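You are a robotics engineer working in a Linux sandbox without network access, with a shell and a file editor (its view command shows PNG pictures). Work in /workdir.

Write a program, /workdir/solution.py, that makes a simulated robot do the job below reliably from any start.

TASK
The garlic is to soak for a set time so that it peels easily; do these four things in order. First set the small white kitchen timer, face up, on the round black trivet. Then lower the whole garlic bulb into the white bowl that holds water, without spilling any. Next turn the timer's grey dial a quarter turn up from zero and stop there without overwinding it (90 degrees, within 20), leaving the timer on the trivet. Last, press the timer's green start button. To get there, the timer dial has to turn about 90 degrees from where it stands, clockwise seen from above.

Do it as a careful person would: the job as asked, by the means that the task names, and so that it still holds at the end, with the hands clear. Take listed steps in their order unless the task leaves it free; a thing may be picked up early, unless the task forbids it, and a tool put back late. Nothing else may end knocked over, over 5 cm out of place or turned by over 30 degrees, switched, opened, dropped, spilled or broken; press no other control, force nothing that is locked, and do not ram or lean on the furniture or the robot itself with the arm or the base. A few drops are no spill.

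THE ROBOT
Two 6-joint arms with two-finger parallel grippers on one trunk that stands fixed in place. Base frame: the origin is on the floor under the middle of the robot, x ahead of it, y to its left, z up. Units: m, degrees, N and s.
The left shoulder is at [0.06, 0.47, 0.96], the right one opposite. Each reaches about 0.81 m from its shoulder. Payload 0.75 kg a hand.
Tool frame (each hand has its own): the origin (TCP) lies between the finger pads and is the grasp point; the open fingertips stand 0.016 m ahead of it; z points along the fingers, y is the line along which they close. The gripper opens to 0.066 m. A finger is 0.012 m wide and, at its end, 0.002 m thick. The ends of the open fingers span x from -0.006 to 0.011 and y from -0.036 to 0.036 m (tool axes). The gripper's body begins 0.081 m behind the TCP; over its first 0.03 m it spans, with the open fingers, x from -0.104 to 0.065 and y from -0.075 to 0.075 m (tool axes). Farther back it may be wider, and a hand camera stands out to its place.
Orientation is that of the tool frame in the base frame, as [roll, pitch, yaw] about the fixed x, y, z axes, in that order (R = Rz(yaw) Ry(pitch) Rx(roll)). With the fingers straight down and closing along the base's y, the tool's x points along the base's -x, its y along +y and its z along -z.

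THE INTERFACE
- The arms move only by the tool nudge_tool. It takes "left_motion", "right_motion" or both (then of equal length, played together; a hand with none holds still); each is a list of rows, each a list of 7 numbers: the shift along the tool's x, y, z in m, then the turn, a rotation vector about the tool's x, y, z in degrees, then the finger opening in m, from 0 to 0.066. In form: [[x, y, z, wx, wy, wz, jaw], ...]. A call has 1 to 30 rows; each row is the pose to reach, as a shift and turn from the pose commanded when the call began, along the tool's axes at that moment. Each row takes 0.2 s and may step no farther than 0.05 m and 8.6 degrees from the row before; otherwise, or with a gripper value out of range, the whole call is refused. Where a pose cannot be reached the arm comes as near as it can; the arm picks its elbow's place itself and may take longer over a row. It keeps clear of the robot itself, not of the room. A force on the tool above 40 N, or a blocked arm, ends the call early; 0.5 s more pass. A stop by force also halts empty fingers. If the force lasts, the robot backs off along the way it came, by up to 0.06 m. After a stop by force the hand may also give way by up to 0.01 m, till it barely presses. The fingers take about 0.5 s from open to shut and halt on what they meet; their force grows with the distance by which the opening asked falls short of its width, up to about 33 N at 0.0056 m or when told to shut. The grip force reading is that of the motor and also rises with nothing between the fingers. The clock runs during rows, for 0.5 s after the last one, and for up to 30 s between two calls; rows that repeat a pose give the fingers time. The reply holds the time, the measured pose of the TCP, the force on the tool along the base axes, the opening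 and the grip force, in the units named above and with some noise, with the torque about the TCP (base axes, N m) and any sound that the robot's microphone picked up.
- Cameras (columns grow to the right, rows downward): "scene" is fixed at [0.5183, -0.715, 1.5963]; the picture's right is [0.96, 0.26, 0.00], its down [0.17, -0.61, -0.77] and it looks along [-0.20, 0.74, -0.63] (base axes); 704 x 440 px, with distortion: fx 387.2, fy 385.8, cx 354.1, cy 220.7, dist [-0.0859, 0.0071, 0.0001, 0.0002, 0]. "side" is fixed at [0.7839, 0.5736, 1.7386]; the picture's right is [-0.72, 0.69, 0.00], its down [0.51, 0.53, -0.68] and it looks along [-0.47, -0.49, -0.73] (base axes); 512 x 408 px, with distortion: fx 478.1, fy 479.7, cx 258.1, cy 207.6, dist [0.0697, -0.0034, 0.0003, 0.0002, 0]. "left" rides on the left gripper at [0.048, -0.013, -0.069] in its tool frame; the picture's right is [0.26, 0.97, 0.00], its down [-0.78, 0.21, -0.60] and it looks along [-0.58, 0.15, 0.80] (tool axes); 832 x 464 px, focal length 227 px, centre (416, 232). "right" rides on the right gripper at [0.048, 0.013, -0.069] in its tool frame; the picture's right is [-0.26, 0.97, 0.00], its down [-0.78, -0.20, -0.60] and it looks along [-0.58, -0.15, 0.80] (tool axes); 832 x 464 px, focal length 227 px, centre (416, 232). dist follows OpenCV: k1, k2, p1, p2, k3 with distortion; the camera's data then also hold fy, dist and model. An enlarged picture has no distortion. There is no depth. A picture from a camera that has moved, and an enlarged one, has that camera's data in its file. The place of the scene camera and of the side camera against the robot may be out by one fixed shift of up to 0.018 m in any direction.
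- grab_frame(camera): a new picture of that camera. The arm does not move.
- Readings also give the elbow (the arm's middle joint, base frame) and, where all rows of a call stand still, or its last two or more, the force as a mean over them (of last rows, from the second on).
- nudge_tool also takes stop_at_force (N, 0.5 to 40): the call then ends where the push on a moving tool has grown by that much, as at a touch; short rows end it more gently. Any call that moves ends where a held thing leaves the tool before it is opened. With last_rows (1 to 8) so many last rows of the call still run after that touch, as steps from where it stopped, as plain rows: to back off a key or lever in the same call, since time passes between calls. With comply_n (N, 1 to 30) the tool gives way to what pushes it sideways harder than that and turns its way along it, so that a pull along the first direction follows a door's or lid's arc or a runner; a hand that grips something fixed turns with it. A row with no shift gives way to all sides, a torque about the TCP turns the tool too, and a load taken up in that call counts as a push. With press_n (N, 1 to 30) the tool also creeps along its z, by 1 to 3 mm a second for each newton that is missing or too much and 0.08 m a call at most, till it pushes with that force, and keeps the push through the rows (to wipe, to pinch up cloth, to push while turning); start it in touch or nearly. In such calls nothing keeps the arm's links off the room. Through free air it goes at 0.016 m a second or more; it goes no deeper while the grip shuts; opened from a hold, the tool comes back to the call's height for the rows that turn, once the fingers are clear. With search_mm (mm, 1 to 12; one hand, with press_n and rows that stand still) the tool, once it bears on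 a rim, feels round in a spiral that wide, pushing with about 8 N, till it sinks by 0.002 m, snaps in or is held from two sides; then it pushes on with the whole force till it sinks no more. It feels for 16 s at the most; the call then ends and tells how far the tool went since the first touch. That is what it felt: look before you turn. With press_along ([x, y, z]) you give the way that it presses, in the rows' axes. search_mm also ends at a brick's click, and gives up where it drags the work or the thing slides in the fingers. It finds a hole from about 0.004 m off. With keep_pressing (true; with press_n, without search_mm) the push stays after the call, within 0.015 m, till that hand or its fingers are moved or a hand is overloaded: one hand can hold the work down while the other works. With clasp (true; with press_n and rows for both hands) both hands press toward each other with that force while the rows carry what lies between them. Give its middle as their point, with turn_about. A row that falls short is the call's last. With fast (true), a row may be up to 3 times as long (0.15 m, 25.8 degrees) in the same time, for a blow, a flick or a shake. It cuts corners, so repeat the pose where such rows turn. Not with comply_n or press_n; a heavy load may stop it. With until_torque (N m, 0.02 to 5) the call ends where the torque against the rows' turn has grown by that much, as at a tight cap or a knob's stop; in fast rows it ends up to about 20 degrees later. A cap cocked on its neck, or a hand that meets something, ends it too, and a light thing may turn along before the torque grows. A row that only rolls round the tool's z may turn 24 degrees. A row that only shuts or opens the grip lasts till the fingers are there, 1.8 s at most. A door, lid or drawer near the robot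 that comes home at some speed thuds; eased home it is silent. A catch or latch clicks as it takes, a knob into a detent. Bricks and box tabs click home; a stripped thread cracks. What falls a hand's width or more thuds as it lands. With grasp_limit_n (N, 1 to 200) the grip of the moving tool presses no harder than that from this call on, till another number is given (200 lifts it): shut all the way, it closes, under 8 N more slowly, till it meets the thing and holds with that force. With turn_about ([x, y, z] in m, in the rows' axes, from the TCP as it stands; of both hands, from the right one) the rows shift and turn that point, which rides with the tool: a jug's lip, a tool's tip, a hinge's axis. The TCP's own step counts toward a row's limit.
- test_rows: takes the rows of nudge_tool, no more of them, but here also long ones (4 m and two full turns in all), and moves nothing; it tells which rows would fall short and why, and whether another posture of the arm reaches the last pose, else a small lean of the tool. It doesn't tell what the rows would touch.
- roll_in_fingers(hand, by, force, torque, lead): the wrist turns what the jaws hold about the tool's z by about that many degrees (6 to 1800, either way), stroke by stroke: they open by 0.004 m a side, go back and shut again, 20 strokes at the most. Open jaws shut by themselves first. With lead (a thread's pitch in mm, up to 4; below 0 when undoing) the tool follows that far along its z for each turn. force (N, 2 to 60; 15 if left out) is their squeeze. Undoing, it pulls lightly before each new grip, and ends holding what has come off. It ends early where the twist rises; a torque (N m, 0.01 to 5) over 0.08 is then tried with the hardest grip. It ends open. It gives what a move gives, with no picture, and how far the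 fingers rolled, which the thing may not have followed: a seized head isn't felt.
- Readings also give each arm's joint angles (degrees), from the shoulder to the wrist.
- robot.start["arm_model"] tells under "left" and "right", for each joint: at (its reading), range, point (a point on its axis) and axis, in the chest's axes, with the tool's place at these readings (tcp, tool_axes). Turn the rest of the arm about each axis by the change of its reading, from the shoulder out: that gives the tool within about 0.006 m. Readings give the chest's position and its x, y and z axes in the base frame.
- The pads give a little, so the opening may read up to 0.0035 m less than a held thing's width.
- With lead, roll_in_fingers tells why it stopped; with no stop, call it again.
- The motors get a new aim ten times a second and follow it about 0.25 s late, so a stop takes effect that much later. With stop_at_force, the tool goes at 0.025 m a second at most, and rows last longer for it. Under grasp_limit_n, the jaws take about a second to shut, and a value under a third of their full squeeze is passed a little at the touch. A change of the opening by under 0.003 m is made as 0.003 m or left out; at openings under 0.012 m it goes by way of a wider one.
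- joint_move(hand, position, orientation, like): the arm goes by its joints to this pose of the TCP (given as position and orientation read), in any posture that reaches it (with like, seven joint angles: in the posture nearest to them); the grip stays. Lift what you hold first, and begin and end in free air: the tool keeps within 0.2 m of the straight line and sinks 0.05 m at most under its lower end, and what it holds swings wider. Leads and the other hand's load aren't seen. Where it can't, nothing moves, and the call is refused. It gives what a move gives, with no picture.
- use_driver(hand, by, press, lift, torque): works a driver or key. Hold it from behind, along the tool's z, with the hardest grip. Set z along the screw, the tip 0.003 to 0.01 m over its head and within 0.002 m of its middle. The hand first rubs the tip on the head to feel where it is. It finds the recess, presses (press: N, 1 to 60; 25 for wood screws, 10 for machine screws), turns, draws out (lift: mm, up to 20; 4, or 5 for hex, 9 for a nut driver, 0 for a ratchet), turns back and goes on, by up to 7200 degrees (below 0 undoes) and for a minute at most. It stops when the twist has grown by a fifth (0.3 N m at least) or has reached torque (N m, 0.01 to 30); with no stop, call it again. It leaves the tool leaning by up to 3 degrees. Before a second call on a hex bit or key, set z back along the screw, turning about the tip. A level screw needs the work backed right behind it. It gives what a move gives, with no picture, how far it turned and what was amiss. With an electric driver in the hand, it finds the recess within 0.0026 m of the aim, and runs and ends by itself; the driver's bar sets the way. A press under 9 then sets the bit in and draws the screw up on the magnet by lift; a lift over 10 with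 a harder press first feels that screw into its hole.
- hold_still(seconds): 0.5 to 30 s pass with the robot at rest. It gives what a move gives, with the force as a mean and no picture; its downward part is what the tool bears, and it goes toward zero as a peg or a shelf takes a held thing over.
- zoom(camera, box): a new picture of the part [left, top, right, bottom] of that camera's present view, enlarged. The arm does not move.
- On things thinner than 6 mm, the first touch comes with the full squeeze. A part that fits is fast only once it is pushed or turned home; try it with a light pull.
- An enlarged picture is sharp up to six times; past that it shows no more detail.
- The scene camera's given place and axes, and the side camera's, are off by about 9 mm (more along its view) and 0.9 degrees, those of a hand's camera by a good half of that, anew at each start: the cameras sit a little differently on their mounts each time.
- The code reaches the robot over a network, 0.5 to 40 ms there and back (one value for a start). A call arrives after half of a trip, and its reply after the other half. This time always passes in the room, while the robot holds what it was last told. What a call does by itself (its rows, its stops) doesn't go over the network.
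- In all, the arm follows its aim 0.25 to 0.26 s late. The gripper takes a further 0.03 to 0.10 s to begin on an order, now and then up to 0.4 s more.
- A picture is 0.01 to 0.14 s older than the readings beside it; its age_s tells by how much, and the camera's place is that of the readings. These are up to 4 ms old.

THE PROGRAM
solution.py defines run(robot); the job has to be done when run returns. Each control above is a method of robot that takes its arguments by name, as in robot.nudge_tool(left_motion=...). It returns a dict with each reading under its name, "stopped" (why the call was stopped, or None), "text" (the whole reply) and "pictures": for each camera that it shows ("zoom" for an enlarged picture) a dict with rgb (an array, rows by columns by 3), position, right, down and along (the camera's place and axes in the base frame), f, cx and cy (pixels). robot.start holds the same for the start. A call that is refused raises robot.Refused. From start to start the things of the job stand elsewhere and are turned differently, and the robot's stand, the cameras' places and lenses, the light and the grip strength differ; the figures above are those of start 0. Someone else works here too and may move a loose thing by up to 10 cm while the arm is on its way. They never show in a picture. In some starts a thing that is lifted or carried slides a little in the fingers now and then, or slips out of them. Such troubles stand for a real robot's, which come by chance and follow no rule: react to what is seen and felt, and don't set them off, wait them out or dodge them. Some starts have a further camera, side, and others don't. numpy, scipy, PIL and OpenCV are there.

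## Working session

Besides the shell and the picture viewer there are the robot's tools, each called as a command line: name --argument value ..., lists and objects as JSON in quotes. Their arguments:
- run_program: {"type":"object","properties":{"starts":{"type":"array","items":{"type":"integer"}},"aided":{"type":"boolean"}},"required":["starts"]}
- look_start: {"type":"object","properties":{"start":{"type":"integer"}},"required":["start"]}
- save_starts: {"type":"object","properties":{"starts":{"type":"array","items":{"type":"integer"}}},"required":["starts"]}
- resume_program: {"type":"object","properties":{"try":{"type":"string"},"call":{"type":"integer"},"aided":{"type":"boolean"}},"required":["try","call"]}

Start 0 reads:
time: 0.0
left_position: [0.3006, 0.4699, 1.1781]
left_orientation: [179.9, -0.4, -180.0]
left_contact_force: [-0.9, 0.1, -1.1]
left_wrist_torque: [-0.02, 0.0, -0.01]
left_finger_gap: 0.0661
left_finger_force: 0.0
left_joint angles: [0.1, -17.9, 0.0, 85.6, -0.1, 112.8, 0.1]
left_elbow: [0.0241, 0.4699, 1.264]
right_position: [0.2927, -0.1997, 1.1811]
right_orientation: [-179.6, -0.3, -180.0]
right_contact_force: [-0.1, -0.5, 0.9]
right_wrist_torque: [-0.02, 0.04, -0.01]
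right_finger_gap: 0.0661
right_finger_force: 0.0
right_joint angles: [49.3, 5.3, 0.0, 59.6, 0.0, 115.7, 49.2]
right_elbow: [0.1169, -0.404, 1.253]
chest position: [-0.0001, 0.0001, 0.96]
chest axes: [[1.0, 0.0, 0.0], [0.0, 1.0, 0.0], [0.0, 0.0, 1.0]]
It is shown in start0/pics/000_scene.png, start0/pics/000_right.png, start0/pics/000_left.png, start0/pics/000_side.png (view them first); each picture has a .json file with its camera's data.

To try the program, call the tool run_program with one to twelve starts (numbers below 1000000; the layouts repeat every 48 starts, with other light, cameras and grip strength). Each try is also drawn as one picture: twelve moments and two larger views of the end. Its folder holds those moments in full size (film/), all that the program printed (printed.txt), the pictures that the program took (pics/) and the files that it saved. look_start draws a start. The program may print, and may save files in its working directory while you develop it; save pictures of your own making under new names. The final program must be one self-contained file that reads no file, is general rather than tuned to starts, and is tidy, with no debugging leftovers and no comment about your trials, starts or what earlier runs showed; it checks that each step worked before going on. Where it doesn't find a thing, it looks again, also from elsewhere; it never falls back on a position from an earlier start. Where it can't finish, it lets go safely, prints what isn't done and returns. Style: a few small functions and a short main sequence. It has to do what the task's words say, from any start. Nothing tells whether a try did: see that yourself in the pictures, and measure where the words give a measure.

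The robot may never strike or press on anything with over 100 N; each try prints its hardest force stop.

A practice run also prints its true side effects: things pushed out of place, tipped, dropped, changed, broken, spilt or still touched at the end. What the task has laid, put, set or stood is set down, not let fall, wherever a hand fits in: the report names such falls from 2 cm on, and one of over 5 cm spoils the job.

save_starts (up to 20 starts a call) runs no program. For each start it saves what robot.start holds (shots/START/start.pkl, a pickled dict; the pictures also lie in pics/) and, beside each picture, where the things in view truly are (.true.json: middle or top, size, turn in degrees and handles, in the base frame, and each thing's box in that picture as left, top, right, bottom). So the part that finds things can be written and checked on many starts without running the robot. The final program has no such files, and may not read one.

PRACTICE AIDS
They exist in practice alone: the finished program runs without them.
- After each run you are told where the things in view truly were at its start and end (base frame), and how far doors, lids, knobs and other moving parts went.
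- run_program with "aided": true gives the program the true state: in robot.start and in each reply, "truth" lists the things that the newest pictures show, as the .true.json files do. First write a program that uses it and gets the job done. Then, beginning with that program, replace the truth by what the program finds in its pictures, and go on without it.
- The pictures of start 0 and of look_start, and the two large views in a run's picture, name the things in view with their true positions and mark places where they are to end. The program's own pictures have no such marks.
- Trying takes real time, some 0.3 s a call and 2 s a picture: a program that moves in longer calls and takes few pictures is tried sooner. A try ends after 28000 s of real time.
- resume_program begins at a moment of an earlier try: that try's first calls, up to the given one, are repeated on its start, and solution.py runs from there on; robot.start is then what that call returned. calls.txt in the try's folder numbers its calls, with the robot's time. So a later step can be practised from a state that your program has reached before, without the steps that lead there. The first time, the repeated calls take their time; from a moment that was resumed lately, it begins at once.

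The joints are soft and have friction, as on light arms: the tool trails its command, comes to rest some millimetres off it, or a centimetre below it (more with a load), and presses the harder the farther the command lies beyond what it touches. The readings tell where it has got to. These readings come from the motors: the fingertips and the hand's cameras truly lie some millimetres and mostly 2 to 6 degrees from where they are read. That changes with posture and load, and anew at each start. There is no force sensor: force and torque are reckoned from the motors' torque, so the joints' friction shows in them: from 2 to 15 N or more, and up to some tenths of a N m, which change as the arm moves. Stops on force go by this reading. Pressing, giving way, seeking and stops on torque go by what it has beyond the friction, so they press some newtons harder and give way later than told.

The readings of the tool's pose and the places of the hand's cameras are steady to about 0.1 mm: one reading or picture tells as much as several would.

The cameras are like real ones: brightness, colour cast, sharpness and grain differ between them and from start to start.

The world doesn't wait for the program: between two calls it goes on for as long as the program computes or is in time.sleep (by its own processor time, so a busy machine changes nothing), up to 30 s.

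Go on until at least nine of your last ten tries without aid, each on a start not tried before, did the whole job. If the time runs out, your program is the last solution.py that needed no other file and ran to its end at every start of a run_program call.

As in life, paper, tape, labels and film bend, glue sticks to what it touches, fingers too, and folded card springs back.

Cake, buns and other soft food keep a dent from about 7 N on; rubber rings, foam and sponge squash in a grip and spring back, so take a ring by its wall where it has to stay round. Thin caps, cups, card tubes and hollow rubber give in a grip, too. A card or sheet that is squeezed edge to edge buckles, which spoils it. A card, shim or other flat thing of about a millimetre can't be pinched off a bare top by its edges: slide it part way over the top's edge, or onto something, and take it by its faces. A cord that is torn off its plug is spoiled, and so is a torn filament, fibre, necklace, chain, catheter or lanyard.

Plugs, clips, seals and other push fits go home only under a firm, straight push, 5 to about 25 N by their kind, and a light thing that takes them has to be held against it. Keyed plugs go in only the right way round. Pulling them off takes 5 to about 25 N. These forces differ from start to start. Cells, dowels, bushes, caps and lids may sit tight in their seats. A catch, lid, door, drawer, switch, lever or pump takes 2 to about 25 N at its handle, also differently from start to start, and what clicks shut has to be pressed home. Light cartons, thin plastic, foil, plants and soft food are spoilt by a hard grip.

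```bash
cd /workdir; ls -laR . | head -50; cat start0/pics/*.json; nproc; free -g; python3 -c "import cv2, scipy, numpy; print(cv2.__version__, scipy.__version__, numpy.__version__)"; pip list 2>/dev/null
```

```text
.:
total 16
drwxr-xr-x  4 agent agent 4096 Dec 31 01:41 .
drwxr-xr-x 22 root  root  4096 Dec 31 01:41 ..
drwxr-xr-x  2 agent agent 4096 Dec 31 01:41 pics
drwxr-xr-x  3 agent agent 4096 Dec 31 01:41 start0

./pics:
total 8
drwxr-xr-x 2 agent agent 4096 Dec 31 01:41 .
drwxr-xr-x 4 agent agent 4096 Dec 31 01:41 ..

./start0:
total 12
drwxr-xr-x 3 agent agent 4096 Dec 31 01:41 .
drwxr-xr-x 4 agent agent 4096 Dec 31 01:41 ..
drwxr-xr-x 2 agent agent 4096 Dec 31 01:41 pics

./start0/pics:
total 1868
drwxr-xr-x 2 agent agent   4096 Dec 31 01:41 .
drwxr-xr-x 3 agent agent   4096 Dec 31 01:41 ..
-rw-r--r-- 1 agent agent    197 Jan  1  1970 000_left.json
-rw-r--r-- 1 agent agent 505039 Jan  1  1970 000_left.png
-rw-r--r-- 1 agent agent    199 Jan  1  1970 000_right.json
-rw-r--r-- 1 agent agent 505417 Jan  1  1970 000_right.png
-rw-r--r-- 1 agent agent    274 Jan  1  1970 000_scene.json
-rw-r--r-- 1 agent agent 532504 Jan  1  1970 000_scene.png
-rw-r--r-- 1 agent agent    276 Jan  1  1970 000_side.json
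-rw-r--r-- 1 agent agent 331932 Jan  1  1970 000_side.png
{"position": [0.2537, 0.457, 1.2486], "right": [-0.2579, 0.9662, 0.0029], "down": [0.7795, 0.2064, 0.5916], "along": [0.5709, 0.1548, -0.8063], "f": 226.7, "cx": 416.0, "cy": 232.0, "age_s": 0.122}{"position": [0.2448, -0.1866, 1.2501], "right": [0.2542, 0.9672, -0.0095], "down": [0.7795, -0.199, 0.594], "along": [0.5724, -0.1583, -0.8045], "f": 226.7, "cx": 416.0, "cy": 232.0, "age_s": 0.119}{"position": [0.5183, -0.715, 1.5963], "right": [0.9643, 0.2647, 0.0], "down": [0.1681, -0.6123, -0.7726], "along": [-0.2045, 0.745, -0.6349], "f": 387.2, "cx": 354.1, "cy": 220.7, "fy": 385.8, "dist": [-0.0859, 0.0071, 0.0001, 0.0002, 0], "model": "radial", "age_s": 0.126}{"position": [0.7839, 0.5736, 1.7386], "right": [-0.7229, 0.6909, 0.0], "down": [0.5059, 0.5293, -0.6811], "along": [-0.4706, -0.4924, -0.7322], "f": 478.1, "cx": 258.1, "cy": 207.6, "fy": 479.7, "dist": [0.0697, -0.0034, 0.0003, 0.0002, 0], "model": "radial", "age_s": 0.099}2
               total        used        free      shared  buff/cache   available
Mem:               3           0           3           0           0           3
Swap:              0           0           0
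4.12.0 1.16.1 2.3.5
```

View /workdir/start0/pics/000_scene.png

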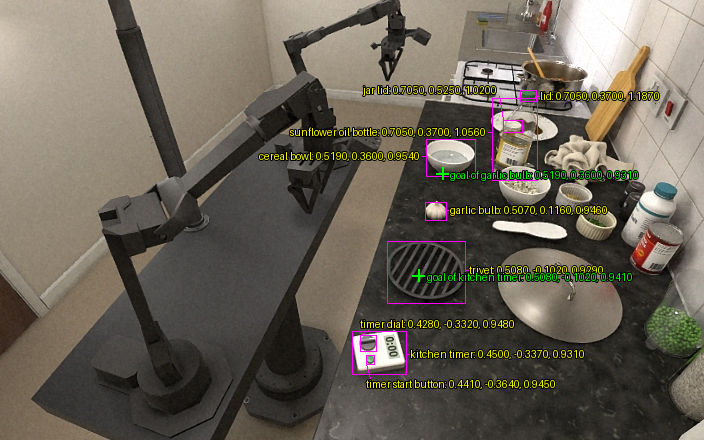

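View /workdir/start0/pics/000_right.png

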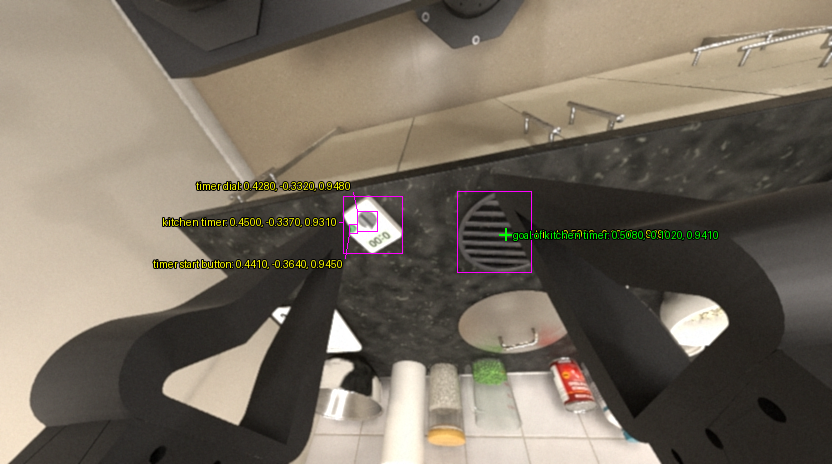

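View /workdir/start0/pics/000_left.png

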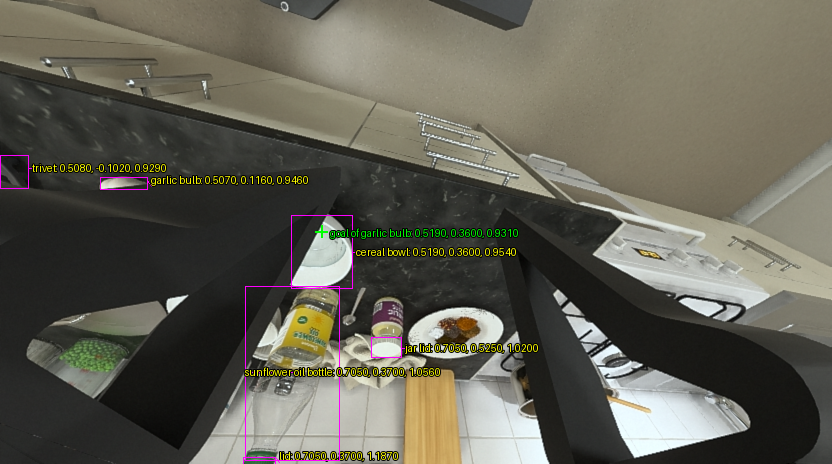

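View /workdir/start0/pics/000_side.png

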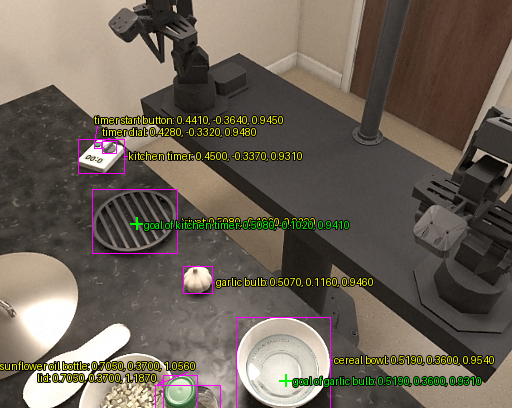

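save_starts --starts '[0,1,2,3,4,5,6,7,8,9,10,11,12,13,14,15,16,17,18,19]'

```text
shots/0: start.pkl, pics/000_scene.true.json, pics/000_right.true.json, pics/000_left.true.json, pics/000_side.true.json
shots/1: start.pkl, pics/000_scene.true.json, pics/000_right.true.json, pics/000_left.true.json, pics/000_side.true.json
shots/2: start.pkl, pics/000_scene.true.json, pics/000_right.true.json, pics/000_left.true.json, pics/000_side.true.json
shots/3: start.pkl, pics/000_scene.true.json, pics/000_right.true.json, pics/000_left.true.json, pics/000_side.true.json
shots/4: start.pkl, pics/000_scene.true.json, pics/000_right.true.json, pics/000_left.true.json, pics/000_side.true.json
shots/5: start.pkl, pics/000_scene.true.json, pics/000_right.true.json, pics/000_left.true.json, pics/000_side.true.json
shots/6: start.pkl, pics/000_scene.true.json, pics/000_right.true.json, pics/000_left.true.json, pics/000_side.true.json
shots/7: start.pkl, pics/000_scene.true.json, pics/000_right.true.json, pics/000_left.true.json, pics/000_side.true.json
shots/8: start.pkl, pics/000_scene.true.json, pics/000_right.true.json, pics/000_left.true.json, pics/000_side.true.json
shots/9: start.pkl, pics/000_scene.true.json, pics/000_right.true.json, pics/000_left.true.json, pics/000_side.true.json
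shots/10: start.pkl, pics/000_scene.true.json, pics/000_right.true.json, pics/000_left.true.json, pics/000_side.true.json
shots/11: start.pkl, pics/000_scene.true.json, pics/000_right.true.json, pics/000_left.true.json, pics/000_side.true.json
shots/12: start.pkl, pics/000_scene.true.json, pics/000_right.true.json, pics/000_left.true.json, pics/000_side.true.json
shots/13: start.pkl, pics/000_scene.true.json, pics/000_right.true.json, pics/000_left.true.json, pics/000_side.true.json
shots/14: start.pkl, pics/000_scene.true.json, pics/000_right.true.json, pics/000_left.true.json, pics/000_side.true.json
shots/15: start.pkl, pics/000_scene.true.json, pics/000_right.true.json, pics/000_left.true.json, pics/000_side.true.json
shots/16: start.pkl, pics/000_scene.true.json, pics/000_right.true.json, pics/000_left.true.json, pics/000_side.true.json
shots/17: start.pkl, pics/000_scene.true.json, pics/000_right.true.json, pics/000_left.true.json, pics/000_side.true.json
shots/18: start.pkl, pics/000_scene.true.json, pics/000_right.true.json, pics/000_left.true.json, pics/000_side.true.json
shots/19: start.pkl, pics/000_scene.true.json, pics/000_right.true.json, pics/000_left.true.json, pics/000_side.true.json
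```

```bash
cd /workdir; ls shots/0 shots/0/pics; cat shots/0/pics/000_scene.true.json; echo; python3 -c "
import pickle, numpy as np
d=pickle.load(open('shots/0/start.pkl','rb'))
def show(d,ind=0):
    for k,v in d.items():
        if isinstance(v,dict):
            print(' '*ind+str(k)+':'); show(v,ind+2)
        elif isinstance(v,np.ndarray): print(' '*ind+str(k),v.shape,v.dtype)
        else: print(' '*ind+str(k),repr(v))
show(d)
"
```

```text
shots/0:
pics
start.pkl

shots/0/pics:
000_left.json
000_left.png
000_left.true.json
000_right.json
000_right.png
000_right.true.json
000_scene.json
000_scene.png
000_scene.true.json
000_side.json
000_side.png
000_side.true.json
{"time_s": 0.0, "things": [{"name": "kitchen timer", "centre": [0.45, -0.337, 0.931], "size": [0.075, 0.09, 0.022], "yaw": -65.0, "tilt": 0, "foot_top_z": [0.92, 0.942], "box": [352, 331, 406, 374]}, {"name": "trivet", "centre": [0.508, -0.102, 0.929], "size": [0.18, 0.18, 0.018], "yaw": 77.0, "tilt": 0, "foot_top_z": [0.92, 0.938], "box": [387, 241, 465, 303]}, {"name": "garlic bulb", "centre": [0.507, 0.116, 0.946], "size": [0.056, 0.056, 0.051], "yaw": 103.0, "tilt": 0, "foot_top_z": [0.92, 0.971], "box": [425, 202, 446, 220]}, {"name": "cereal bowl", "centre": [0.519, 0.36, 0.954], "size": [0.15, 0.148, 0.068], "yaw": -153.0, "tilt": 0, "foot_top_z": [0.92, 0.988], "box": [426, 139, 475, 176]}, {"name": "timer dial", "centre": [0.428, -0.332, 0.948], "handles": [[0.428, -0.332, 0.953]], "moves": "turns", "axis": [0.0, 0.0, -1.0], "pivot": [0.428, -0.332, 0.942], "now": 0.0, "shut_open": [0.0, 300.0], "box": [360, 335, 376, 351]}, {"name": "timer start button", "centre": [0.441, -0.364, 0.945], "moves": "slides", "axis": [0.0, 0.0, -1.0], "now": -0.0, "shut_open": [0.0, 0.002], "box": [366, 355, 374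, 364]}, {"name": "lid", "centre": [0.705, 0.37, 1.187], "size": [0.037, 0.037, 0.018], "yaw": -120.0, "tilt": 0, "foot_top_z": [1.178, 1.196], "box": [520, 90, 536, 101]}, {"name": "jar lid", "centre": [0.705, 0.525, 1.02], "size": [0.059, 0.058, 0.012], "yaw": -130.0, "tilt": 0, "foot_top_z": [1.014, 1.026], "box": [503, 120, 522, 132]}, {"name": "sunflower oil bottle", "centre": [0.705, 0.37, 1.056], "size": [0.08, 0.08, 0.273], "yaw": -120.0, "tilt": 0, "foot_top_z": [0.92, 1.193], "box": [492, 98, 537, 180]}]}
stopped None
text 'time: 0.0\nleft_position: [0.3006, 0.4699, 1.1781]\nleft_orientation: [179.9, -0.4, -180.0]\nleft_contact_force: [-0.9, 0.1, -1.1]\nleft_wrist_torque: [-0.02, 0.0, -0.01]\nleft_finger_gap: 0.0661\nleft_finger_force: 0.0\nleft_joint angles: [0.1, -17.9, 0.0, 85.6, -0.1, 112.8, 0.1]\nleft_elbow: [0.0241, 0.4699, 1.264]\nright_position: [0.2927, -0.1997, 1.1811]\nright_orientation: [-179.6, -0.3, -180.0]\nright_contact_force: [-0.1, -0.5, 0.9]\nright_wrist_torque: [-0.02, 0.04, -0.01]\nright_finger_gap: 0.0661\nright_finger_force: 0.0\nright_joint angles: [49.3, 5.3, 0.0, 59.6, 0.0, 115.7, 49.2]\nright_elbow: [0.1169, -0.404, 1.253]\nchest position: [-0.0001, 0.0001, 0.96]\nchest axes: [[1.0, 0.0, 0.0], [0.0, 1.0, 0.0], [0.0, 0.0, 1.0]]'
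time 0.0
left_position [0.3006, 0.4699, 1.1781]
left_orientation [179.9, -0.4, -180.0]
left_contact_force [-0.9, 0.1, -1.1]
left_wrist_torque [-0.02, 0.0, -0.01]
left_finger_gap 0.0661
left_finger_force 0.0
left_joint angles [0.1, -17.9, 0.0, 85.6, -0.1, 112.8, 0.1]
left_elbow [0.0241, 0.4699, 1.264]
right_position [0.2927, -0.1997, 1.1811]
right_orientation [-179.6, -0.3, -180.0]
right_contact_force [-0.1, -0.5, 0.9]
right_wrist_torque [-0.02, 0.04, -0.01]
right_finger_gap 0.0661
right_finger_force 0.0
right_joint angles [49.3, 5.3, 0.0, 59.6, 0.0, 115.7, 49.2]
right_elbow [0.1169, -0.404, 1.253]
chest position [-0.0001, 0.0001, 0.96]
chest axes [[1.0, 0.0, 0.0], [0.0, 1.0, 0.0], [0.0, 0.0, 1.0]]
pictures:
  scene:
    position (3,) float64
    right (3,) float64
    down (3,) float64
    along (3,) float64
    f 387.2
    cx 354.1
    cy 220.7
    fy 385.8
    dist (5,) float64
    model 'radial'
    age_s 0.126
    rgb (440, 704, 3) uint8
  right:
    position (3,) float64
    right (3,) float64
    down (3,) float64
    along (3,) float64
    f 226.7
    cx 416.0
    cy 232.0
    age_s 0.119
    rgb (464, 832, 3) uint8
  left:
    position (3,) float64
    right (3,) float64
    down (3,) float64
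    along (3,) float64
    f 226.7
    cx 416.0
    cy 232.0
    age_s 0.122
    rgb (464, 832, 3) uint8
  side:
    position (3,) float64
    right (3,) float64
    down (3,) float64
    along (3,) float64
    f 478.1
    cx 258.1
    cy 207.6
    fy 479.7
    dist (5,) float64
    model 'radial'
    age_s 0.099
    rgb (408, 512, 3) uint8
arm_model:
  left:
    at [0.13, -17.92, 0.0, 85.56, -0.11, 112.76, 0.07]
    range [[-175.0, 175.0], [-104.0, 70.0], [0.0, 0.0], [2.0, 178.0], [-175.0, 175.0], [-105.0, 126.0], [-175.0, 175.0]]
    point [[0.06, 0.47, -0.0481], [0.06, 0.47, 0.0], [0.06, 0.47, 0.0], [0.0244, 0.4701, 0.3038], [0.2093, 0.4697, 0.3798], [0.3018, 0.4695, 0.4179], [0.3011, 0.4697, 0.3131]]
    axis [[0.0, 0.0, -1.0], [0.0022, 1.0, 0.0], [0.0, 0.0, 0.0], [0.0022, 1.0, 0.0], [-0.9248, 0.002, -0.3804], [0.0015, 1.0, 0.0018], [0.0071, -0.0018, 1.0]]
    slides [False, False, False, False, False, False, False]
    tcp [0.3005, 0.4698, 0.2181]
    tool_axes [[-1.0, -0.0007, 0.0063], [-0.0006, 1.0, 0.0018], [-0.0063, 0.0018, -1.0]]
  right:
    at [49.28, 5.26, 0.0, 59.61, -0.03, 115.66, 49.2]
    range [[-175.0, 175.0], [-104.0, 70.0], [0.0, 0.0], [2.0, 178.0], [-175.0, 175.0], [-105.0, 126.0], [-175.0, 175.0]]
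    point [[0.06, -0.47, -0.048], [0.06, -0.47, 0.0], [0.06, -0.47, 0.0], [0.1166, -0.4042, 0.2933], [0.2348, -0.267, 0.3782], [0.2938, -0.1984, 0.4207], [0.2932, -0.1991, 0.316]]
    axis [[0.0, 0.0, 1.0], [-0.7579, 0.6524, 0.0], [0.0, 0.0, 0.0], [-0.7579, 0.6524, 0.0], [0.5906, 0.6861, 0.4247], [-0.7578, 0.6525, -0.0004], [-0.0057, -0.0072, -1.0]]
    slides [False, False, False, False, False, False, False]
    tcp [0.2927, -0.1998, 0.221]
    tool_axes [[-1.0, -0.0004, 0.0049], [-0.0004, 1.0, -0.0072], [-0.0049, -0.0072, -1.0]]
```

save_starts --starts '[20,21,22,23,24,25,26,27,28,29,30,31,32,33,34,35]'

```text
shots/20: start.pkl, pics/000_scene.true.json, pics/000_right.true.json, pics/000_left.true.json, pics/000_side.true.json
shots/21: start.pkl, pics/000_scene.true.json, pics/000_right.true.json, pics/000_left.true.json, pics/000_side.true.json
shots/22: start.pkl, pics/000_scene.true.json, pics/000_right.true.json, pics/000_left.true.json, pics/000_side.true.json
shots/23: start.pkl, pics/000_scene.true.json, pics/000_right.true.json, pics/000_left.true.json, pics/000_side.true.json
shots/24: start.pkl, pics/000_scene.true.json, pics/000_right.true.json, pics/000_left.true.json, pics/000_side.true.json
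shots/25: start.pkl, pics/000_scene.true.json, pics/000_right.true.json, pics/000_left.true.json, pics/000_side.true.json
shots/26: start.pkl, pics/000_scene.true.json, pics/000_right.true.json, pics/000_left.true.json, pics/000_side.true.json
shots/27: start.pkl, pics/000_scene.true.json, pics/000_right.true.json, pics/000_left.true.json, pics/000_side.true.json
shots/28: start.pkl, pics/000_scene.true.json, pics/000_right.true.json, pics/000_left.true.json, pics/000_side.true.json
shots/29: start.pkl, pics/000_scene.true.json, pics/000_right.true.json, pics/000_left.true.json, pics/000_side.true.json
shots/30: start.pkl, pics/000_scene.true.json, pics/000_right.true.json, pics/000_left.true.json, pics/000_side.true.json
shots/31: start.pkl, pics/000_scene.true.json, pics/000_right.true.json, pics/000_left.true.json, pics/000_side.true.json
shots/32: start.pkl, pics/000_scene.true.json, pics/000_right.true.json, pics/000_left.true.json, pics/000_side.true.json
shots/33: start.pkl, pics/000_scene.true.json, pics/000_right.true.json, pics/000_left.true.json, pics/000_side.true.json
shots/34: start.pkl, pics/000_scene.true.json, pics/000_right.true.json, pics/000_left.true.json, pics/000_side.true.json
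shots/35: start.pkl, pics/000_scene.true.json, pics/000_right.true.json, pics/000_left.true.json, pics/000_side.true.json
```

```bash
cd /workdir; mkdir -p dev; cat > dev/summ.py <<'E'
import pickle, json, glob, os, numpy as np, sys
ids=sorted(int(os.path.basename(p)) for p in glob.glob('shots/*'))
for s in ids:
    d=pickle.load(open(f'shots/{s}/start.pkl','rb'))
    T={}
    for f in glob.glob(f'shots/{s}/pics/*.true.json'):
        for t in json.load(open(f))['things']: T[t['name']]=t
    print(s, list(d['pictures']), 'scene',d['pictures']['scene']['position'], 'L',d['left_position'],'R',d['right_position'],d['chest position'])
    for n,t in T.items():
        if n in('lid','jar lid'):continue
        print('     ',n,t['centre'],t.get('size'),t.get('yaw'),t.get('foot_top_z'), t.get('now',''))
E
python3 dev/summ.py | head -150
```

```text
0 ['scene', 'right', 'left', 'side'] scene [ 0.5183 -0.715   1.5963] L [0.3006, 0.4699, 1.1781] R [0.2927, -0.1997, 1.1811] [-0.0001, 0.0001, 0.96]
      kitchen timer [0.45, -0.337, 0.931] [0.075, 0.09, 0.022] -65.0 [0.92, 0.942] 
      trivet [0.508, -0.102, 0.929] [0.18, 0.18, 0.018] 77.0 [0.92, 0.938] 
      garlic bulb [0.507, 0.116, 0.946] [0.056, 0.056, 0.051] 103.0 [0.92, 0.971] 
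      cereal bowl [0.519, 0.36, 0.954] [0.15, 0.148, 0.068] -153.0 [0.92, 0.988] 
      timer dial [0.428, -0.332, 0.948] None None None 0.0
      timer start button [0.441, -0.364, 0.945] None None None -0.0
      sunflower oil bottle [0.705, 0.37, 1.056] [0.08, 0.08, 0.273] -120.0 [0.92, 1.193] 
1 ['scene', 'right', 'left', 'side'] scene [0.7421 0.5289 1.8297] L [0.2848, 0.2117, 1.1814] R [0.3008, -0.4702, 1.1586] [-0.0001, 0.0002, 0.9601]
      kitchen timer [0.372, -0.11, 0.931] [0.075, 0.09, 0.022] -80.0 [0.92, 0.942] 
      trivet [0.453, 0.135, 0.929] [0.18, 0.18, 0.018] 3.0 [0.92, 0.938] 
      garlic bulb [0.368, 0.326, 0.946] [0.056, 0.056, 0.051] 125.0 [0.92, 0.971] 
      cereal bowl [0.45, 0.474, 0.954] [0.15, 0.148, 0.068] -85.0 [0.92, 0.988] 
      timer dial [0.352, -0.099, 0.948] None None None 0.0
      timer start button [0.356, -0.134, 0.945] None None None -0.0
      kitchen scale tare button [0.619, -0.495, 0.939] None None None -0.0
2 ['scene', 'right', 'left', 'side'] scene [0.5667 0.5724 1.8341] L [0.2991, 0.1903, 1.1805] R [0.3008, -0.4705, 1.1581] [-0.0001, -0.0001, 0.9599]
      kitchen timer [0.335, -0.137, 0.931] [0.075, 0.09, 0.022] 46.0 [0.92, 0.942] 
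      trivet [0.346, 0.055, 0.929] [0.18, 0.18, 0.018] -90.0 [0.92, 0.938] 
      garlic bulb [0.42, 0.19, 0.946] [0.056, 0.056, 0.051] 175.0 [0.92, 0.971] 
      cereal bowl [0.399, 0.42, 0.954] [0.15, 0.148, 0.068] 49.0 [0.92, 0.988] 
      timer dial [0.338, -0.16, 0.948] None None None 0.0
      timer start button [0.364, -0.136, 0.945] None None None -0.0
      kitchen scale tare button [0.569, -0.545, 0.939] None None None -0.0
      kitchen scale [0.655, -0.49, 0.929] [0.17, 0.22, 0.018] -90.0 [0.92, 0.938] 
      onion bowl [0.635, 0.345, 0.957] [0.14, 0.138, 0.075] -90.0 [0.92, 0.995] 
      sunflower oil bottle [0.605, 0.47, 1.056] [0.08, 0.08, 0.273] -120.0 [0.92, 1.193] 
      spoon rest [0.655, 0.21, 0.932] [0.188, 0.075, 0.024] 2.0 [0.92, 0.944] 
3 ['scene', 'right', 'left', 'side'] scene [0.8838 0.5109 1.6858] L [0.3005, 0.47, 1.1783] R [0.299, -0.1904, 1.1806] [-0.0, 0.0001, 0.9601]
      kitchen timer [0.449, -0.308, 0.931] [0.075, 0.09, 0.022] 70.0 [0.92, 0.942] 
      trivet [0.447, -0.002, 0.929] [0.18, 0.18, 0.018] -173.0 [0.92, 0.938] 
      garlic bulb [0.451, 0.156, 0.946] [0.056, 0.056, 0.051] 102.0 [0.92, 0.971] 
      cereal bowl [0.409, 0.309, 0.954] [0.15, 0.148, 0.068] 43.0 [0.92, 0.988] 
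      timer dial [0.461, -0.327, 0.948] None None None 0.0
      timer start button [0.475, -0.295, 0.945] None None None -0.0
      sunflower oil bottle [0.655, 0.42, 1.056] [0.08, 0.08, 0.273] -120.0 [0.92, 1.193] 
      garlic paste jar [0.655, 0.575, 0.971] [0.064, 0.064, 0.103] -130.0 [0.92, 1.023] 
4 ['scene', 'right', 'left', 'side'] scene [ 0.5379 -0.7556  1.5558] L [0.3003, 0.47, 1.1772] R [0.2792, -0.218, 1.1805] [-0.0001, -0.0, 0.96]
      kitchen timer [0.494, -0.347, 0.931] [0.075, 0.09, 0.022] -124.0 [0.92, 0.942] 
      trivet [0.505, -0.173, 0.929] [0.18, 0.18, 0.018] 84.0 [0.92, 0.938] 
      garlic bulb [0.648, 0.087, 0.946] [0.056, 0.056, 0.051] -173.0 [0.92, 0.971] 
      cereal bowl [0.507, 0.318, 0.954] [0.15, 0.148, 0.068] -40.0 [0.92, 0.988] 
      timer dial [0.487, -0.325, 0.948] None None None 0.0
      timer start button [0.466, -0.353, 0.945] None None None -0.0
5 ['scene', 'right', 'left', 'side'] scene [-0.0216 -0.7327  1.7961] L [0.3006, 0.4699, 1.1777] R [0.2263, -0.6829, 1.1738] [-0.0001, 0.0, 0.9601]
      kitchen timer [0.643, -0.289, 0.931] [0.075, 0.09, 0.022] -114.0 [0.92, 0.942] 
      trivet [0.64, -0.13, 0.929] [0.18, 0.18, 0.018] -90.0 [0.92, 0.938] 
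      garlic bulb [0.533, 0.014, 0.946] [0.056, 0.056, 0.051] 58.0 [0.92, 0.971] 
      cereal bowl [0.566, 0.231, 0.954] [0.15, 0.148, 0.068] -178.0 [0.92, 0.988] 
      timer dial [0.632, -0.269, 0.948] None None None 0.0
      timer start button [0.616, -0.3, 0.945] None None None -0.0
6 ['scene', 'right', 'left', 'side'] scene [0.7824 0.6442 1.6454] L [0.2697, 0.108, 1.1802] R [0.3074, -0.1773, 1.1806] [-0.0001, -0.0, 0.9602]
      kitchen timer [0.637, -0.287, 0.931] [0.075, 0.09, 0.022] 168.0 [0.92, 0.942] 
      trivet [0.563, -0.044, 0.929] [0.18, 0.18, 0.018] 67.0 [0.92, 0.938] 
      garlic bulb [0.518, 0.117, 0.946] [0.056, 0.056, 0.051] 2.0 [0.92, 0.971] 
      cereal bowl [0.623, 0.284, 0.954] [0.15, 0.148, 0.068] 18.0 [0.92, 0.988] 
      timer dial [0.654, -0.272, 0.948] None None None 0.0
      timer start button [0.621, -0.263, 0.945] None None None -0.0
7 ['scene', 'right', 'left', 'side'] scene [ 0.459  -0.4977  1.8139] L [0.3005, 0.4706, 1.1755] R [0.2613, -0.1255, 1.1804] [-0.0002, -0.0001, 0.96]
      kitchen timer [0.425, -0.303, 0.931] [0.075, 0.09, 0.022] -45.0 [0.92, 0.942] 
      trivet [0.424, 0.012, 0.929] [0.18, 0.18, 0.018] -87.0 [0.92, 0.938] 
      garlic bulb [0.439, 0.168, 0.946] [0.056, 0.056, 0.051] -93.0 [0.92, 0.971] 
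      cereal bowl [0.481, 0.334, 0.954] [0.15, 0.148, 0.068] 107.0 [0.92, 0.988] 
      timer dial [0.402, -0.306, 0.948] None None None 0.0
      timer start button [0.426, -0.332, 0.945] None None None -0.0
      sunflower oil bottle [0.655, 0.42, 1.056] [0.08, 0.08, 0.273] -120.0 [0.92, 1.193] 
      garlic paste jar [0.655, 0.575, 0.971] [0.064, 0.064, 0.103] -130.0 [0.92, 1.023] 
8 ['scene', 'right', 'left', 'side'] scene [0.5039 0.9407 1.9916] L [0.3005, 0.4701, 1.178] R [0.3046, -0.1816, 1.1804] [-0.0, -0.0, 0.96]
      kitchen timer [0.481, -0.269, 0.931] [0.075, 0.09, 0.022] 103.0 [0.92, 0.942] 
      trivet [0.446, -0.069, 0.929] [0.18, 0.18, 0.018] 96.0 [0.92, 0.938] 
      garlic bulb [0.463, 0.114, 0.946] [0.056, 0.056, 0.051] 104.0 [0.92, 0.971] 
      cereal bowl [0.449, 0.298, 0.954] [0.15, 0.148, 0.068] 139.0 [0.92, 0.988] 
      timer dial [0.502, -0.279, 0.948] None None None 0.0
      timer start button [0.496, -0.244, 0.945] None None None -0.0
      sunflower oil bottle [0.655, 0.37, 1.056] [0.08, 0.08, 0.273] -120.0 [0.92, 1.193] 
      garlic paste jar [0.655, 0.525, 0.971] [0.064, 0.064, 0.103] -130.0 [0.92, 1.023] 
9 ['scene', 'right', 'left', 'side'] scene [0.8769 0.6742 1.6167] L [0.3006, 0.4697, 1.1587] R [0.2248, -0.6836, 1.1757] [-0.0, -0.0001, 0.9599]
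      kitchen timer [0.517, -0.327, 0.931] [0.075, 0.09, 0.022] 150.0 [0.92, 0.942] 
      trivet [0.519, -0.155, 0.929] [0.18, 0.18, 0.018] 0.0 [0.92, 0.938] 
      garlic bulb [0.526, 0.078, 0.946] [0.056, 0.056, 0.051] -60.0 [0.92, 0.971] 
      cereal bowl [0.518, 0.318, 0.954] [0.15, 0.148, 0.068] 12.0 [0.92, 0.988] 
      timer dial [0.538, -0.318, 0.948] None None None 0.0
      timer start button [0.509, -0.299, 0.945] None None None -0.0
10 ['scene', 'right', 'left', 'side'] scene [0.6541 0.6738 1.6973] L [0.2638, 0.1228, 1.18] R [0.2737, -0.0988, 1.1791] [-0.0001, -0.0, 0.96]
      kitchen timer [0.598, -0.213, 0.931] [0.075, 0.09, 0.022] -82.0 [0.92, 0.942] 
      trivet [0.555, 0.0, 0.929] [0.18, 0.18, 0.018] -174.0 [0.92, 0.938] 
      garlic bulb [0.474, 0.148, 0.946] [0.056, 0.056, 0.051] -113.0 [0.92, 0.971] 
      cereal bowl [0.566, 0.332, 0.954] [0.15, 0.148, 0.068] -100.0 [0.92, 0.988] 
      timer dial [0.578, -0.202, 0.948] None None None 0.0
      timer start button [0.581, -0.237, 0.945] None None None -0.0
11 ['scene', 'right', 'left', 'side'] scene [ 0.5952 -0.6818  1.5497] L [0.3006, 0.4698, 1.1774] R [0.2593, -0.1305, 1.1801] [-0.0001, -0.0002, 0.9601]
      kitchen timer [0.49, -0.282, 0.931] [0.075, 0.09, 0.022] -22.0 [0.92, 0.942] 
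      trivet [0.557, -0.096, 0.929] [0.18, 0.18, 0.018] -89.0 [0.92, 0.938] 
      garlic bulb [0.548, 0.07, 0.946] [0.056, 0.056, 0.051] -82.0 [0.92, 0.971] 
      cereal bowl [0.535, 0.308, 0.954] [0.15, 0.148, 0.068] 25.0 [0.92, 0.988] 
      timer dial [0.47, -0.294, 0.948] None None None 0.0
      timer start button [0.502, -0.308, 0.945] None None None -0.0
12 ['scene', 'right', 'left', 'side'] scene [ 0.4163 -0.7115  1.5498] L [0.3005, 0.4701, 1.1774] R [0.3004, -0.1885, 1.1804] [-0.0, 0.0001, 0.9601]
      kitchen timer [0.483, -0.284, 0.931] [0.075, 0.09, 0.022] 112.0 [0.92, 0.942] 
      trivet [0.444, -0.063, 0.929] [0.18, 0.18, 0.018] 94.0 [0.92, 0.938] 
      garlic bulb [0.37, 0.113, 0.946] [0.056, 0.056, 0.051] 40.0 [0.92, 0.971] 
      cereal bowl [0.468, 0.294, 0.954] [0.15, 0.148, 0.068] 28.0 [0.92, 0.988] 
      timer dial [0.505, -0.29, 0.948] None None None 0.0
      timer start button [0.494, -0.257, 0.945] None None None -0.0
      sunflower oil bottle [0.655, 0.37, 1.056] [0.08, 0.08, 0.273] -120.0 [0.92, 1.193] 
      garlic paste jar [0.655, 0.525, 0.971] [0.064, 0.064, 0.103] -130.0 [0.92, 1.023] 
13 ['scene', 'right', 'left', 'side'] scene [0.793  0.622  1.6508] L [0.3006, 0.4702, 1.1769] R [0.2907, -0.2025, 1.181] [-0.0, -0.0001, 0.96]
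      kitchen timer [0.428, -0.305, 0.931] [0.075, 0.09, 0.022] 172.0 [0.92, 0.942] 
      trivet [0.446, -0.096, 0.929] [0.18, 0.18, 0.018] 20.0 [0.92, 0.938] 
      garlic bulb [0.366, 0.068, 0.946] [0.056, 0.056, 0.051] 170.0 [0.92, 0.971] 
      cereal bowl [0.418, 0.281, 0.954] [0.15, 0.148, 0.068] 90.0 [0.92, 0.988] 
      timer dial [0.444, -0.289, 0.948] None None None 0.0
      timer start button [0.41, -0.282, 0.945] None None None -0.0
      sunflower oil bottle [0.655, 0.32, 1.056] [0.08, 0.08, 0.273] -120.0 [0.92, 1.193] 
      garlic paste jar [0.655, 0.475, 0.971] [0.064, 0.064, 0.103] -130.0 [0.92, 1.023] 
14 ['scene', 'right', 'left', 'side'] scene [0.8365 0.6081 1.6736] L [0.3007, 0.4704, 1.1762] R [0.2995, -0.1895, 1.1803] [0.0, -0.0, 0.96]
      kitchen timer [0.499, -0.301, 0.931] [0.075, 0.09, 0.022] 123.0 [0.92, 0.942] 
      trivet [0.414, 0.002, 0.929] [0.18, 0.18, 0.018] 14.0 [0.92, 0.938] 
      garlic bulb [0.47, 0.161, 0.946] [0.056, 0.056, 0.051] -6.0 [0.92, 0.971] 
      cereal bowl [0.473, 0.315, 0.954] [0.15, 0.148, 0.068] 138.0 [0.92, 0.988] 
      timer dial [0.522, -0.303, 0.948] None None None 0.0
      timer start button [0.504, -0.272, 0.945] None None None -0.0
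      sunflower oil bottle [0.655, 0.42, 1.056] [0.08, 0.08, 0.273] -120.0 [0.92, 1.193] 
      garlic paste jar [0.655, 0.575, 0.971] [0.064, 0.064, 0.103] -130.0 [0.92, 1.023] 
15 ['scene', 'right', 'left', 'side'] scene [ 0.2619 -0.5681  1.8218] L [0.2604, 0.1277, 1.1803] R [0.3006, -0.4699, 1.1588] [-0.0002, 0.0001, 0.9602]
      kitchen timer [0.351, -0.119, 0.931] [0.075, 0.09, 0.022] 51.0 [0.92, 0.942] 
      trivet [0.44, 0.07, 0.929] [0.18, 0.18, 0.018] -90.0 [0.92, 0.938] 
      garlic bulb [0.349, 0.202, 0.946] [0.056, 0.056, 0.051] 176.0 [0.92, 0.971] 
      cereal bowl [0.393, 0.335, 0.954] [0.15, 0.148, 0.068] -172.0 [0.92, 0.988] 
      timer dial [0.356, -0.141, 0.948] None None None 0.0
      timer start button [0.38, -0.115, 0.945] None None None -0.0
      kitchen scale tare button [0.569, -0.545, 0.939] None None None -0.0
      kitchen scale [0.655, -0.49, 0.929] [0.17, 0.22, 0.018] -90.0 [0.92, 0.938] 
16 ['scene', 'right', 'left', 'side'] scene [0.7562 0.6574 1.5742] L [0.3052, 0.1812, 1.1805] R [0.3007, -0.4703, 1.1581] [0.0001, -0.0, 0.96]
      kitchen timer [0.419, -0.175, 0.931] [0.075, 0.09, 0.022] -95.0 [0.92, 0.942] 
      trivet [0.44, 0.07, 0.929] [0.18, 0.18, 0.018] -90.0 [0.92, 0.938] 
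      garlic bulb [0.476, 0.206, 0.946] [0.056, 0.056, 0.051] 95.0 [0.92, 0.971] 
      cereal bowl [0.407, 0.356, 0.954] [0.15, 0.148, 0.068] 119.0 [0.92, 0.988] 
      timer dial [0.402, -0.159, 0.948] None None None 0.0
      timer start button [0.397, -0.194, 0.945] None None None -0.0
      kitchen scale tare button [0.569, -0.545, 0.939] None None None -0.0
      kitchen scale [0.655, -0.49, 0.929] [0.17, 0.22, 0.018] -90.0 [0.92, 0.938] 
      onion bowl [0.635, 0.345, 0.957] [0.14, 0.138, 0.075] -90.0 [0.92, 0.995] 
      spoon rest [0.655, 0.21, 0.932] [0.188, 0.075, 0.024] 2.0 [0.92, 0.944] 
      sunflower oil bottle [0.605, 0.47, 1.056] [0.08, 0.08, 0.273] -120.0 [0.92, 1.193] 
17 ['scene', 'right', 'left', 'side'] scene [-0.1418  0.4912  1.8975] L [0.2822, 0.2146, 1.1803] R [0.3007, -0.4699, 1.1583] [0.0001, 0.0, 0.96]
      kitchen timer [0.376, -0.118, 0.931] [0.075, 0.09, 0.022] -93.0 [0.92, 0.942] 
      trivet [0.396, 0.136, 0.929] [0.18, 0.18, 0.018] -97.0 [0.92, 0.938] 
      garlic bulb [0.464, 0.313, 0.946] [0.056, 0.056, 0.051] -122.0 [0.92, 0.971] 
      cereal bowl [0.4, 0.536, 0.954] [0.15, 0.148, 0.068] -163.0 [0.92, 0.988] Traceback (most recent call last):
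  File "/workdir/dev/summ.py", line 8, in <module>
    print(s, list(d['pictures']), 'scene',d['pictures']['scene']['position'], 'L',d['left_position'],'R',d['right_position'],d['chest position'])
    ~~~~~^^^^^^^^^^^^^^^^^^^^^^^^^^^^^^^^^^^^^^^^^^^^^^^^^^^^^^^^^^^^^^^^^^^^^^^^^^^^^^^^^^^^^^^^^^^^^^^^^^^^^^^^^^^^^^^^^^^^^^^^^^^^^^^^^^^^^^^^
BrokenPipeError: [Errno 32] Broken pipe
```

```bash
cd /workdir; cat > dev/mont.py <<'E'
import sys, cv2, numpy as np
def mont(ims, cols, w=None, labels=None):
    w = w or max(i.shape[1] for i in ims)
    ims=[cv2.resize(i,(w,int(round(i.shape[0]*w/i.shape[1]))),interpolation=cv2.INTER_AREA if w<i.shape[1] else cv2.INTER_CUBIC) for i in ims]
    h=max(i.shape[0] for i in ims)
    rows=(len(ims)+cols-1)//cols
    M=np.zeros((rows*h,cols*w,3),np.uint8)
    for k,i in enumerate(ims):
        r,c=divmod(k,cols); M[r*h:r*h+i.shape[0],c*w:c*w+w]=i
        if labels: cv2.putText(M,str(labels[k]),(c*w+4,r*h+16),0,0.55,(0,255,255),2)
    return M
if __name__=='__main__':
    out,cols,w=sys.argv[1],int(sys.argv[2]),int(sys.argv[3]); fs=sys.argv[4:]
    cv2.imwrite(out,mont([cv2.imread(f) for f in fs],cols,w,['/'.join(f.split('/')[-3::2])[:-4] for f in fs]))
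E
python3 dev/mont.py pics/m1.png 3 660 $(for i in 1 2 3 4 5 6 7 8 9 10 11 12; do echo shots/$i/pics/000_scene.png; done)
python3 dev/mont.py pics/m2.png 3 660 $(for i in 13 14 15 16 17 18 19 20 21 22 23 24; do echo shots/$i/pics/000_scene.png; done)
python3 - <<'E'
import pickle, json, glob, os, numpy as np
for s in range(36):
    d=pickle.load(open(f'shots/{s}/start.pkl','rb'))
    T={}
    for f in glob.glob(f'shots/{s}/pics/*.true.json'):
        for t in json.load(open(f))['things']: T[t['name']]=t
    sc={t['name'] for t in json.load(open(f'shots/{s}/pics/000_scene.true.json'))['things']}
    g=lambda n:T[n]['centre'][:2] if n in T else None
    print(s,'side' in d['pictures'],g('kitchen timer'),T['kitchen timer']['yaw'],g('trivet'),g('garlic bulb'),g('cereal bowl'),T['trivet']['foot_top_z'],[n for n in ('kitchen timer','trivet','garlic bulb','cereal bowl') if n not in sc], d['pictures']['scene']['f'], d['pictures']['left']['f'])
E
```

```text
0 True [0.45, -0.337] -65.0 [0.508, -0.102] [0.507, 0.116] [0.519, 0.36] [0.92, 0.938] [] 387.2 226.7
1 True [0.372, -0.11] -80.0 [0.453, 0.135] [0.368, 0.326] [0.45, 0.474] [0.92, 0.938] [] 472.8 226.7
2 True [0.335, -0.137] 46.0 [0.346, 0.055] [0.42, 0.19] [0.399, 0.42] [0.92, 0.938] [] 449.5 226.7
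3 True [0.449, -0.308] 70.0 [0.447, -0.002] [0.451, 0.156] [0.409, 0.309] [0.92, 0.938] [] 546.5 226.7
4 True [0.494, -0.347] -124.0 [0.505, -0.173] [0.648, 0.087] [0.507, 0.318] [0.92, 0.938] [] 395.3 226.7
5 True [0.643, -0.289] -114.0 [0.64, -0.13] [0.533, 0.014] [0.566, 0.231] [0.92, 0.938] [] 381.9 226.7
6 True [0.637, -0.287] 168.0 [0.563, -0.044] [0.518, 0.117] [0.623, 0.284] [0.92, 0.938] [] 495.2 226.7
7 True [0.425, -0.303] -45.0 [0.424, 0.012] [0.439, 0.168] [0.481, 0.334] [0.92, 0.938] [] 377.6 226.7
8 True [0.481, -0.269] 103.0 [0.446, -0.069] [0.463, 0.114] [0.449, 0.298] [0.92, 0.938] [] 546.5 226.7
9 True [0.517, -0.327] 150.0 [0.519, -0.155] [0.526, 0.078] [0.518, 0.318] [0.92, 0.938] [] 530.7 226.7
10 True [0.598, -0.213] -82.0 [0.555, 0.0] [0.474, 0.148] [0.566, 0.332] [0.92, 0.938] [] 472.9 226.7
11 True [0.49, -0.282] -22.0 [0.557, -0.096] [0.548, 0.07] [0.535, 0.308] [0.92, 0.938] [] 404.3 226.7
12 True [0.483, -0.284] 112.0 [0.444, -0.063] [0.37, 0.113] [0.468, 0.294] [0.92, 0.938] [] 409.1 226.7
13 True [0.428, -0.305] 172.0 [0.446, -0.096] [0.366, 0.068] [0.418, 0.281] [0.92, 0.938] [] 546.5 226.7
14 True [0.499, -0.301] 123.0 [0.414, 0.002] [0.47, 0.161] [0.473, 0.315] [0.92, 0.938] [] 546.5 226.7
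15 True [0.351, -0.119] 51.0 [0.44, 0.07] [0.349, 0.202] [0.393, 0.335] [0.92, 0.938] [] 505.2 226.7
16 True [0.419, -0.175] -95.0 [0.44, 0.07] [0.476, 0.206] [0.407, 0.356] [0.92, 0.938] [] 546.5 226.7
17 True [0.376, -0.118] -93.0 [0.396, 0.136] [0.464, 0.313] [0.4, 0.536] [0.92, 0.938] [] 546.5 226.7
18 True [0.51, -0.251] 16.0 [0.458, -0.036] [0.462, 0.14] [0.504, 0.326] [0.92, 0.938] [] 394.1 226.7
19 True [0.396, -0.197] -36.0 [0.404, -0.028] [0.454, 0.159] [0.419, 0.356] [0.92, 0.938] [] 546.5 226.7
20 True [0.434, -0.288] -115.0 [0.446, -0.074] [0.508, 0.149] [0.443, 0.31] [0.92, 0.938] [] 383.4 226.7
21 True [0.495, -0.33] -58.0 [0.488, -0.073] [0.52, 0.109] [0.45, 0.364] [0.92, 0.938] [] 421.9 226.7
22 True [0.472, -0.259] 80.0 [0.448, -0.045] [0.39, 0.148] [0.454, 0.334] [0.92, 0.938] [] 467.3 226.7
23 True [0.415, -0.243] 97.0 [0.395, -0.092] [0.509, 0.092] [0.415, 0.253] [0.92, 0.938] [] 546.0 226.7
24 True [0.386, -0.242] -169.0 [0.327, -0.047] [0.323, 0.122] [0.383, 0.273] [0.92, 0.938] [] 546.5 226.7
25 True [0.556, -0.227] 114.0 [0.471, -0.029] [0.431, 0.117] [0.513, 0.276] [0.92, 0.938] [] 546.5 226.7
26 True [0.46, -0.314] 2.0 [0.461, -0.107] [0.41, 0.049] [0.423, 0.323] [0.92, 0.938] [] 546.5 226.7
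27 True [0.419, -0.291] 5.0 [0.463, 0.027] [0.356, 0.197] [0.437, 0.351] [0.92, 0.938] [] 437.8 226.7
28 True [0.611, -0.31] -94.0 [0.536, -0.109] [0.51, 0.047] [0.498, 0.245] [0.92, 0.938] [] 546.5 226.7
29 True [0.407, -0.283] -19.0 [0.462, -0.093] [0.41, 0.06] [0.472, 0.252] [0.92, 0.938] [] 546.5 226.7
30 True [0.433, -0.286] 38.0 [0.49, 0.02] [0.526, 0.183] [0.404, 0.33] [0.92, 0.938] [] 465.9 226.7
31 True [0.513, -0.257] 0.0 [0.518, -0.028] [0.538, 0.134] [0.524, 0.281] [0.92, 0.938] [] 488.1 226.7
32 True [0.565, -0.341] -116.0 [0.54, -0.03] [0.438, 0.112] [0.541, 0.261] [0.92, 0.938] [] 490.9 226.7
33 True [0.567, -0.294] 173.0 [0.54, -0.03] [0.406, 0.165] [0.457, 0.324] [0.92, 0.938] [] 392.6 226.7
34 True [0.513, -0.28] -170.0 [0.49, -0.03] [0.453, 0.165] [0.479, 0.323] [0.92, 0.938] [] 506.0 226.7
35 True [0.443, -0.276] 51.0 [0.466, -0.088] [0.381, 0.068] [0.48, 0.231] [0.92, 0.938] [] 544.5 226.7
```

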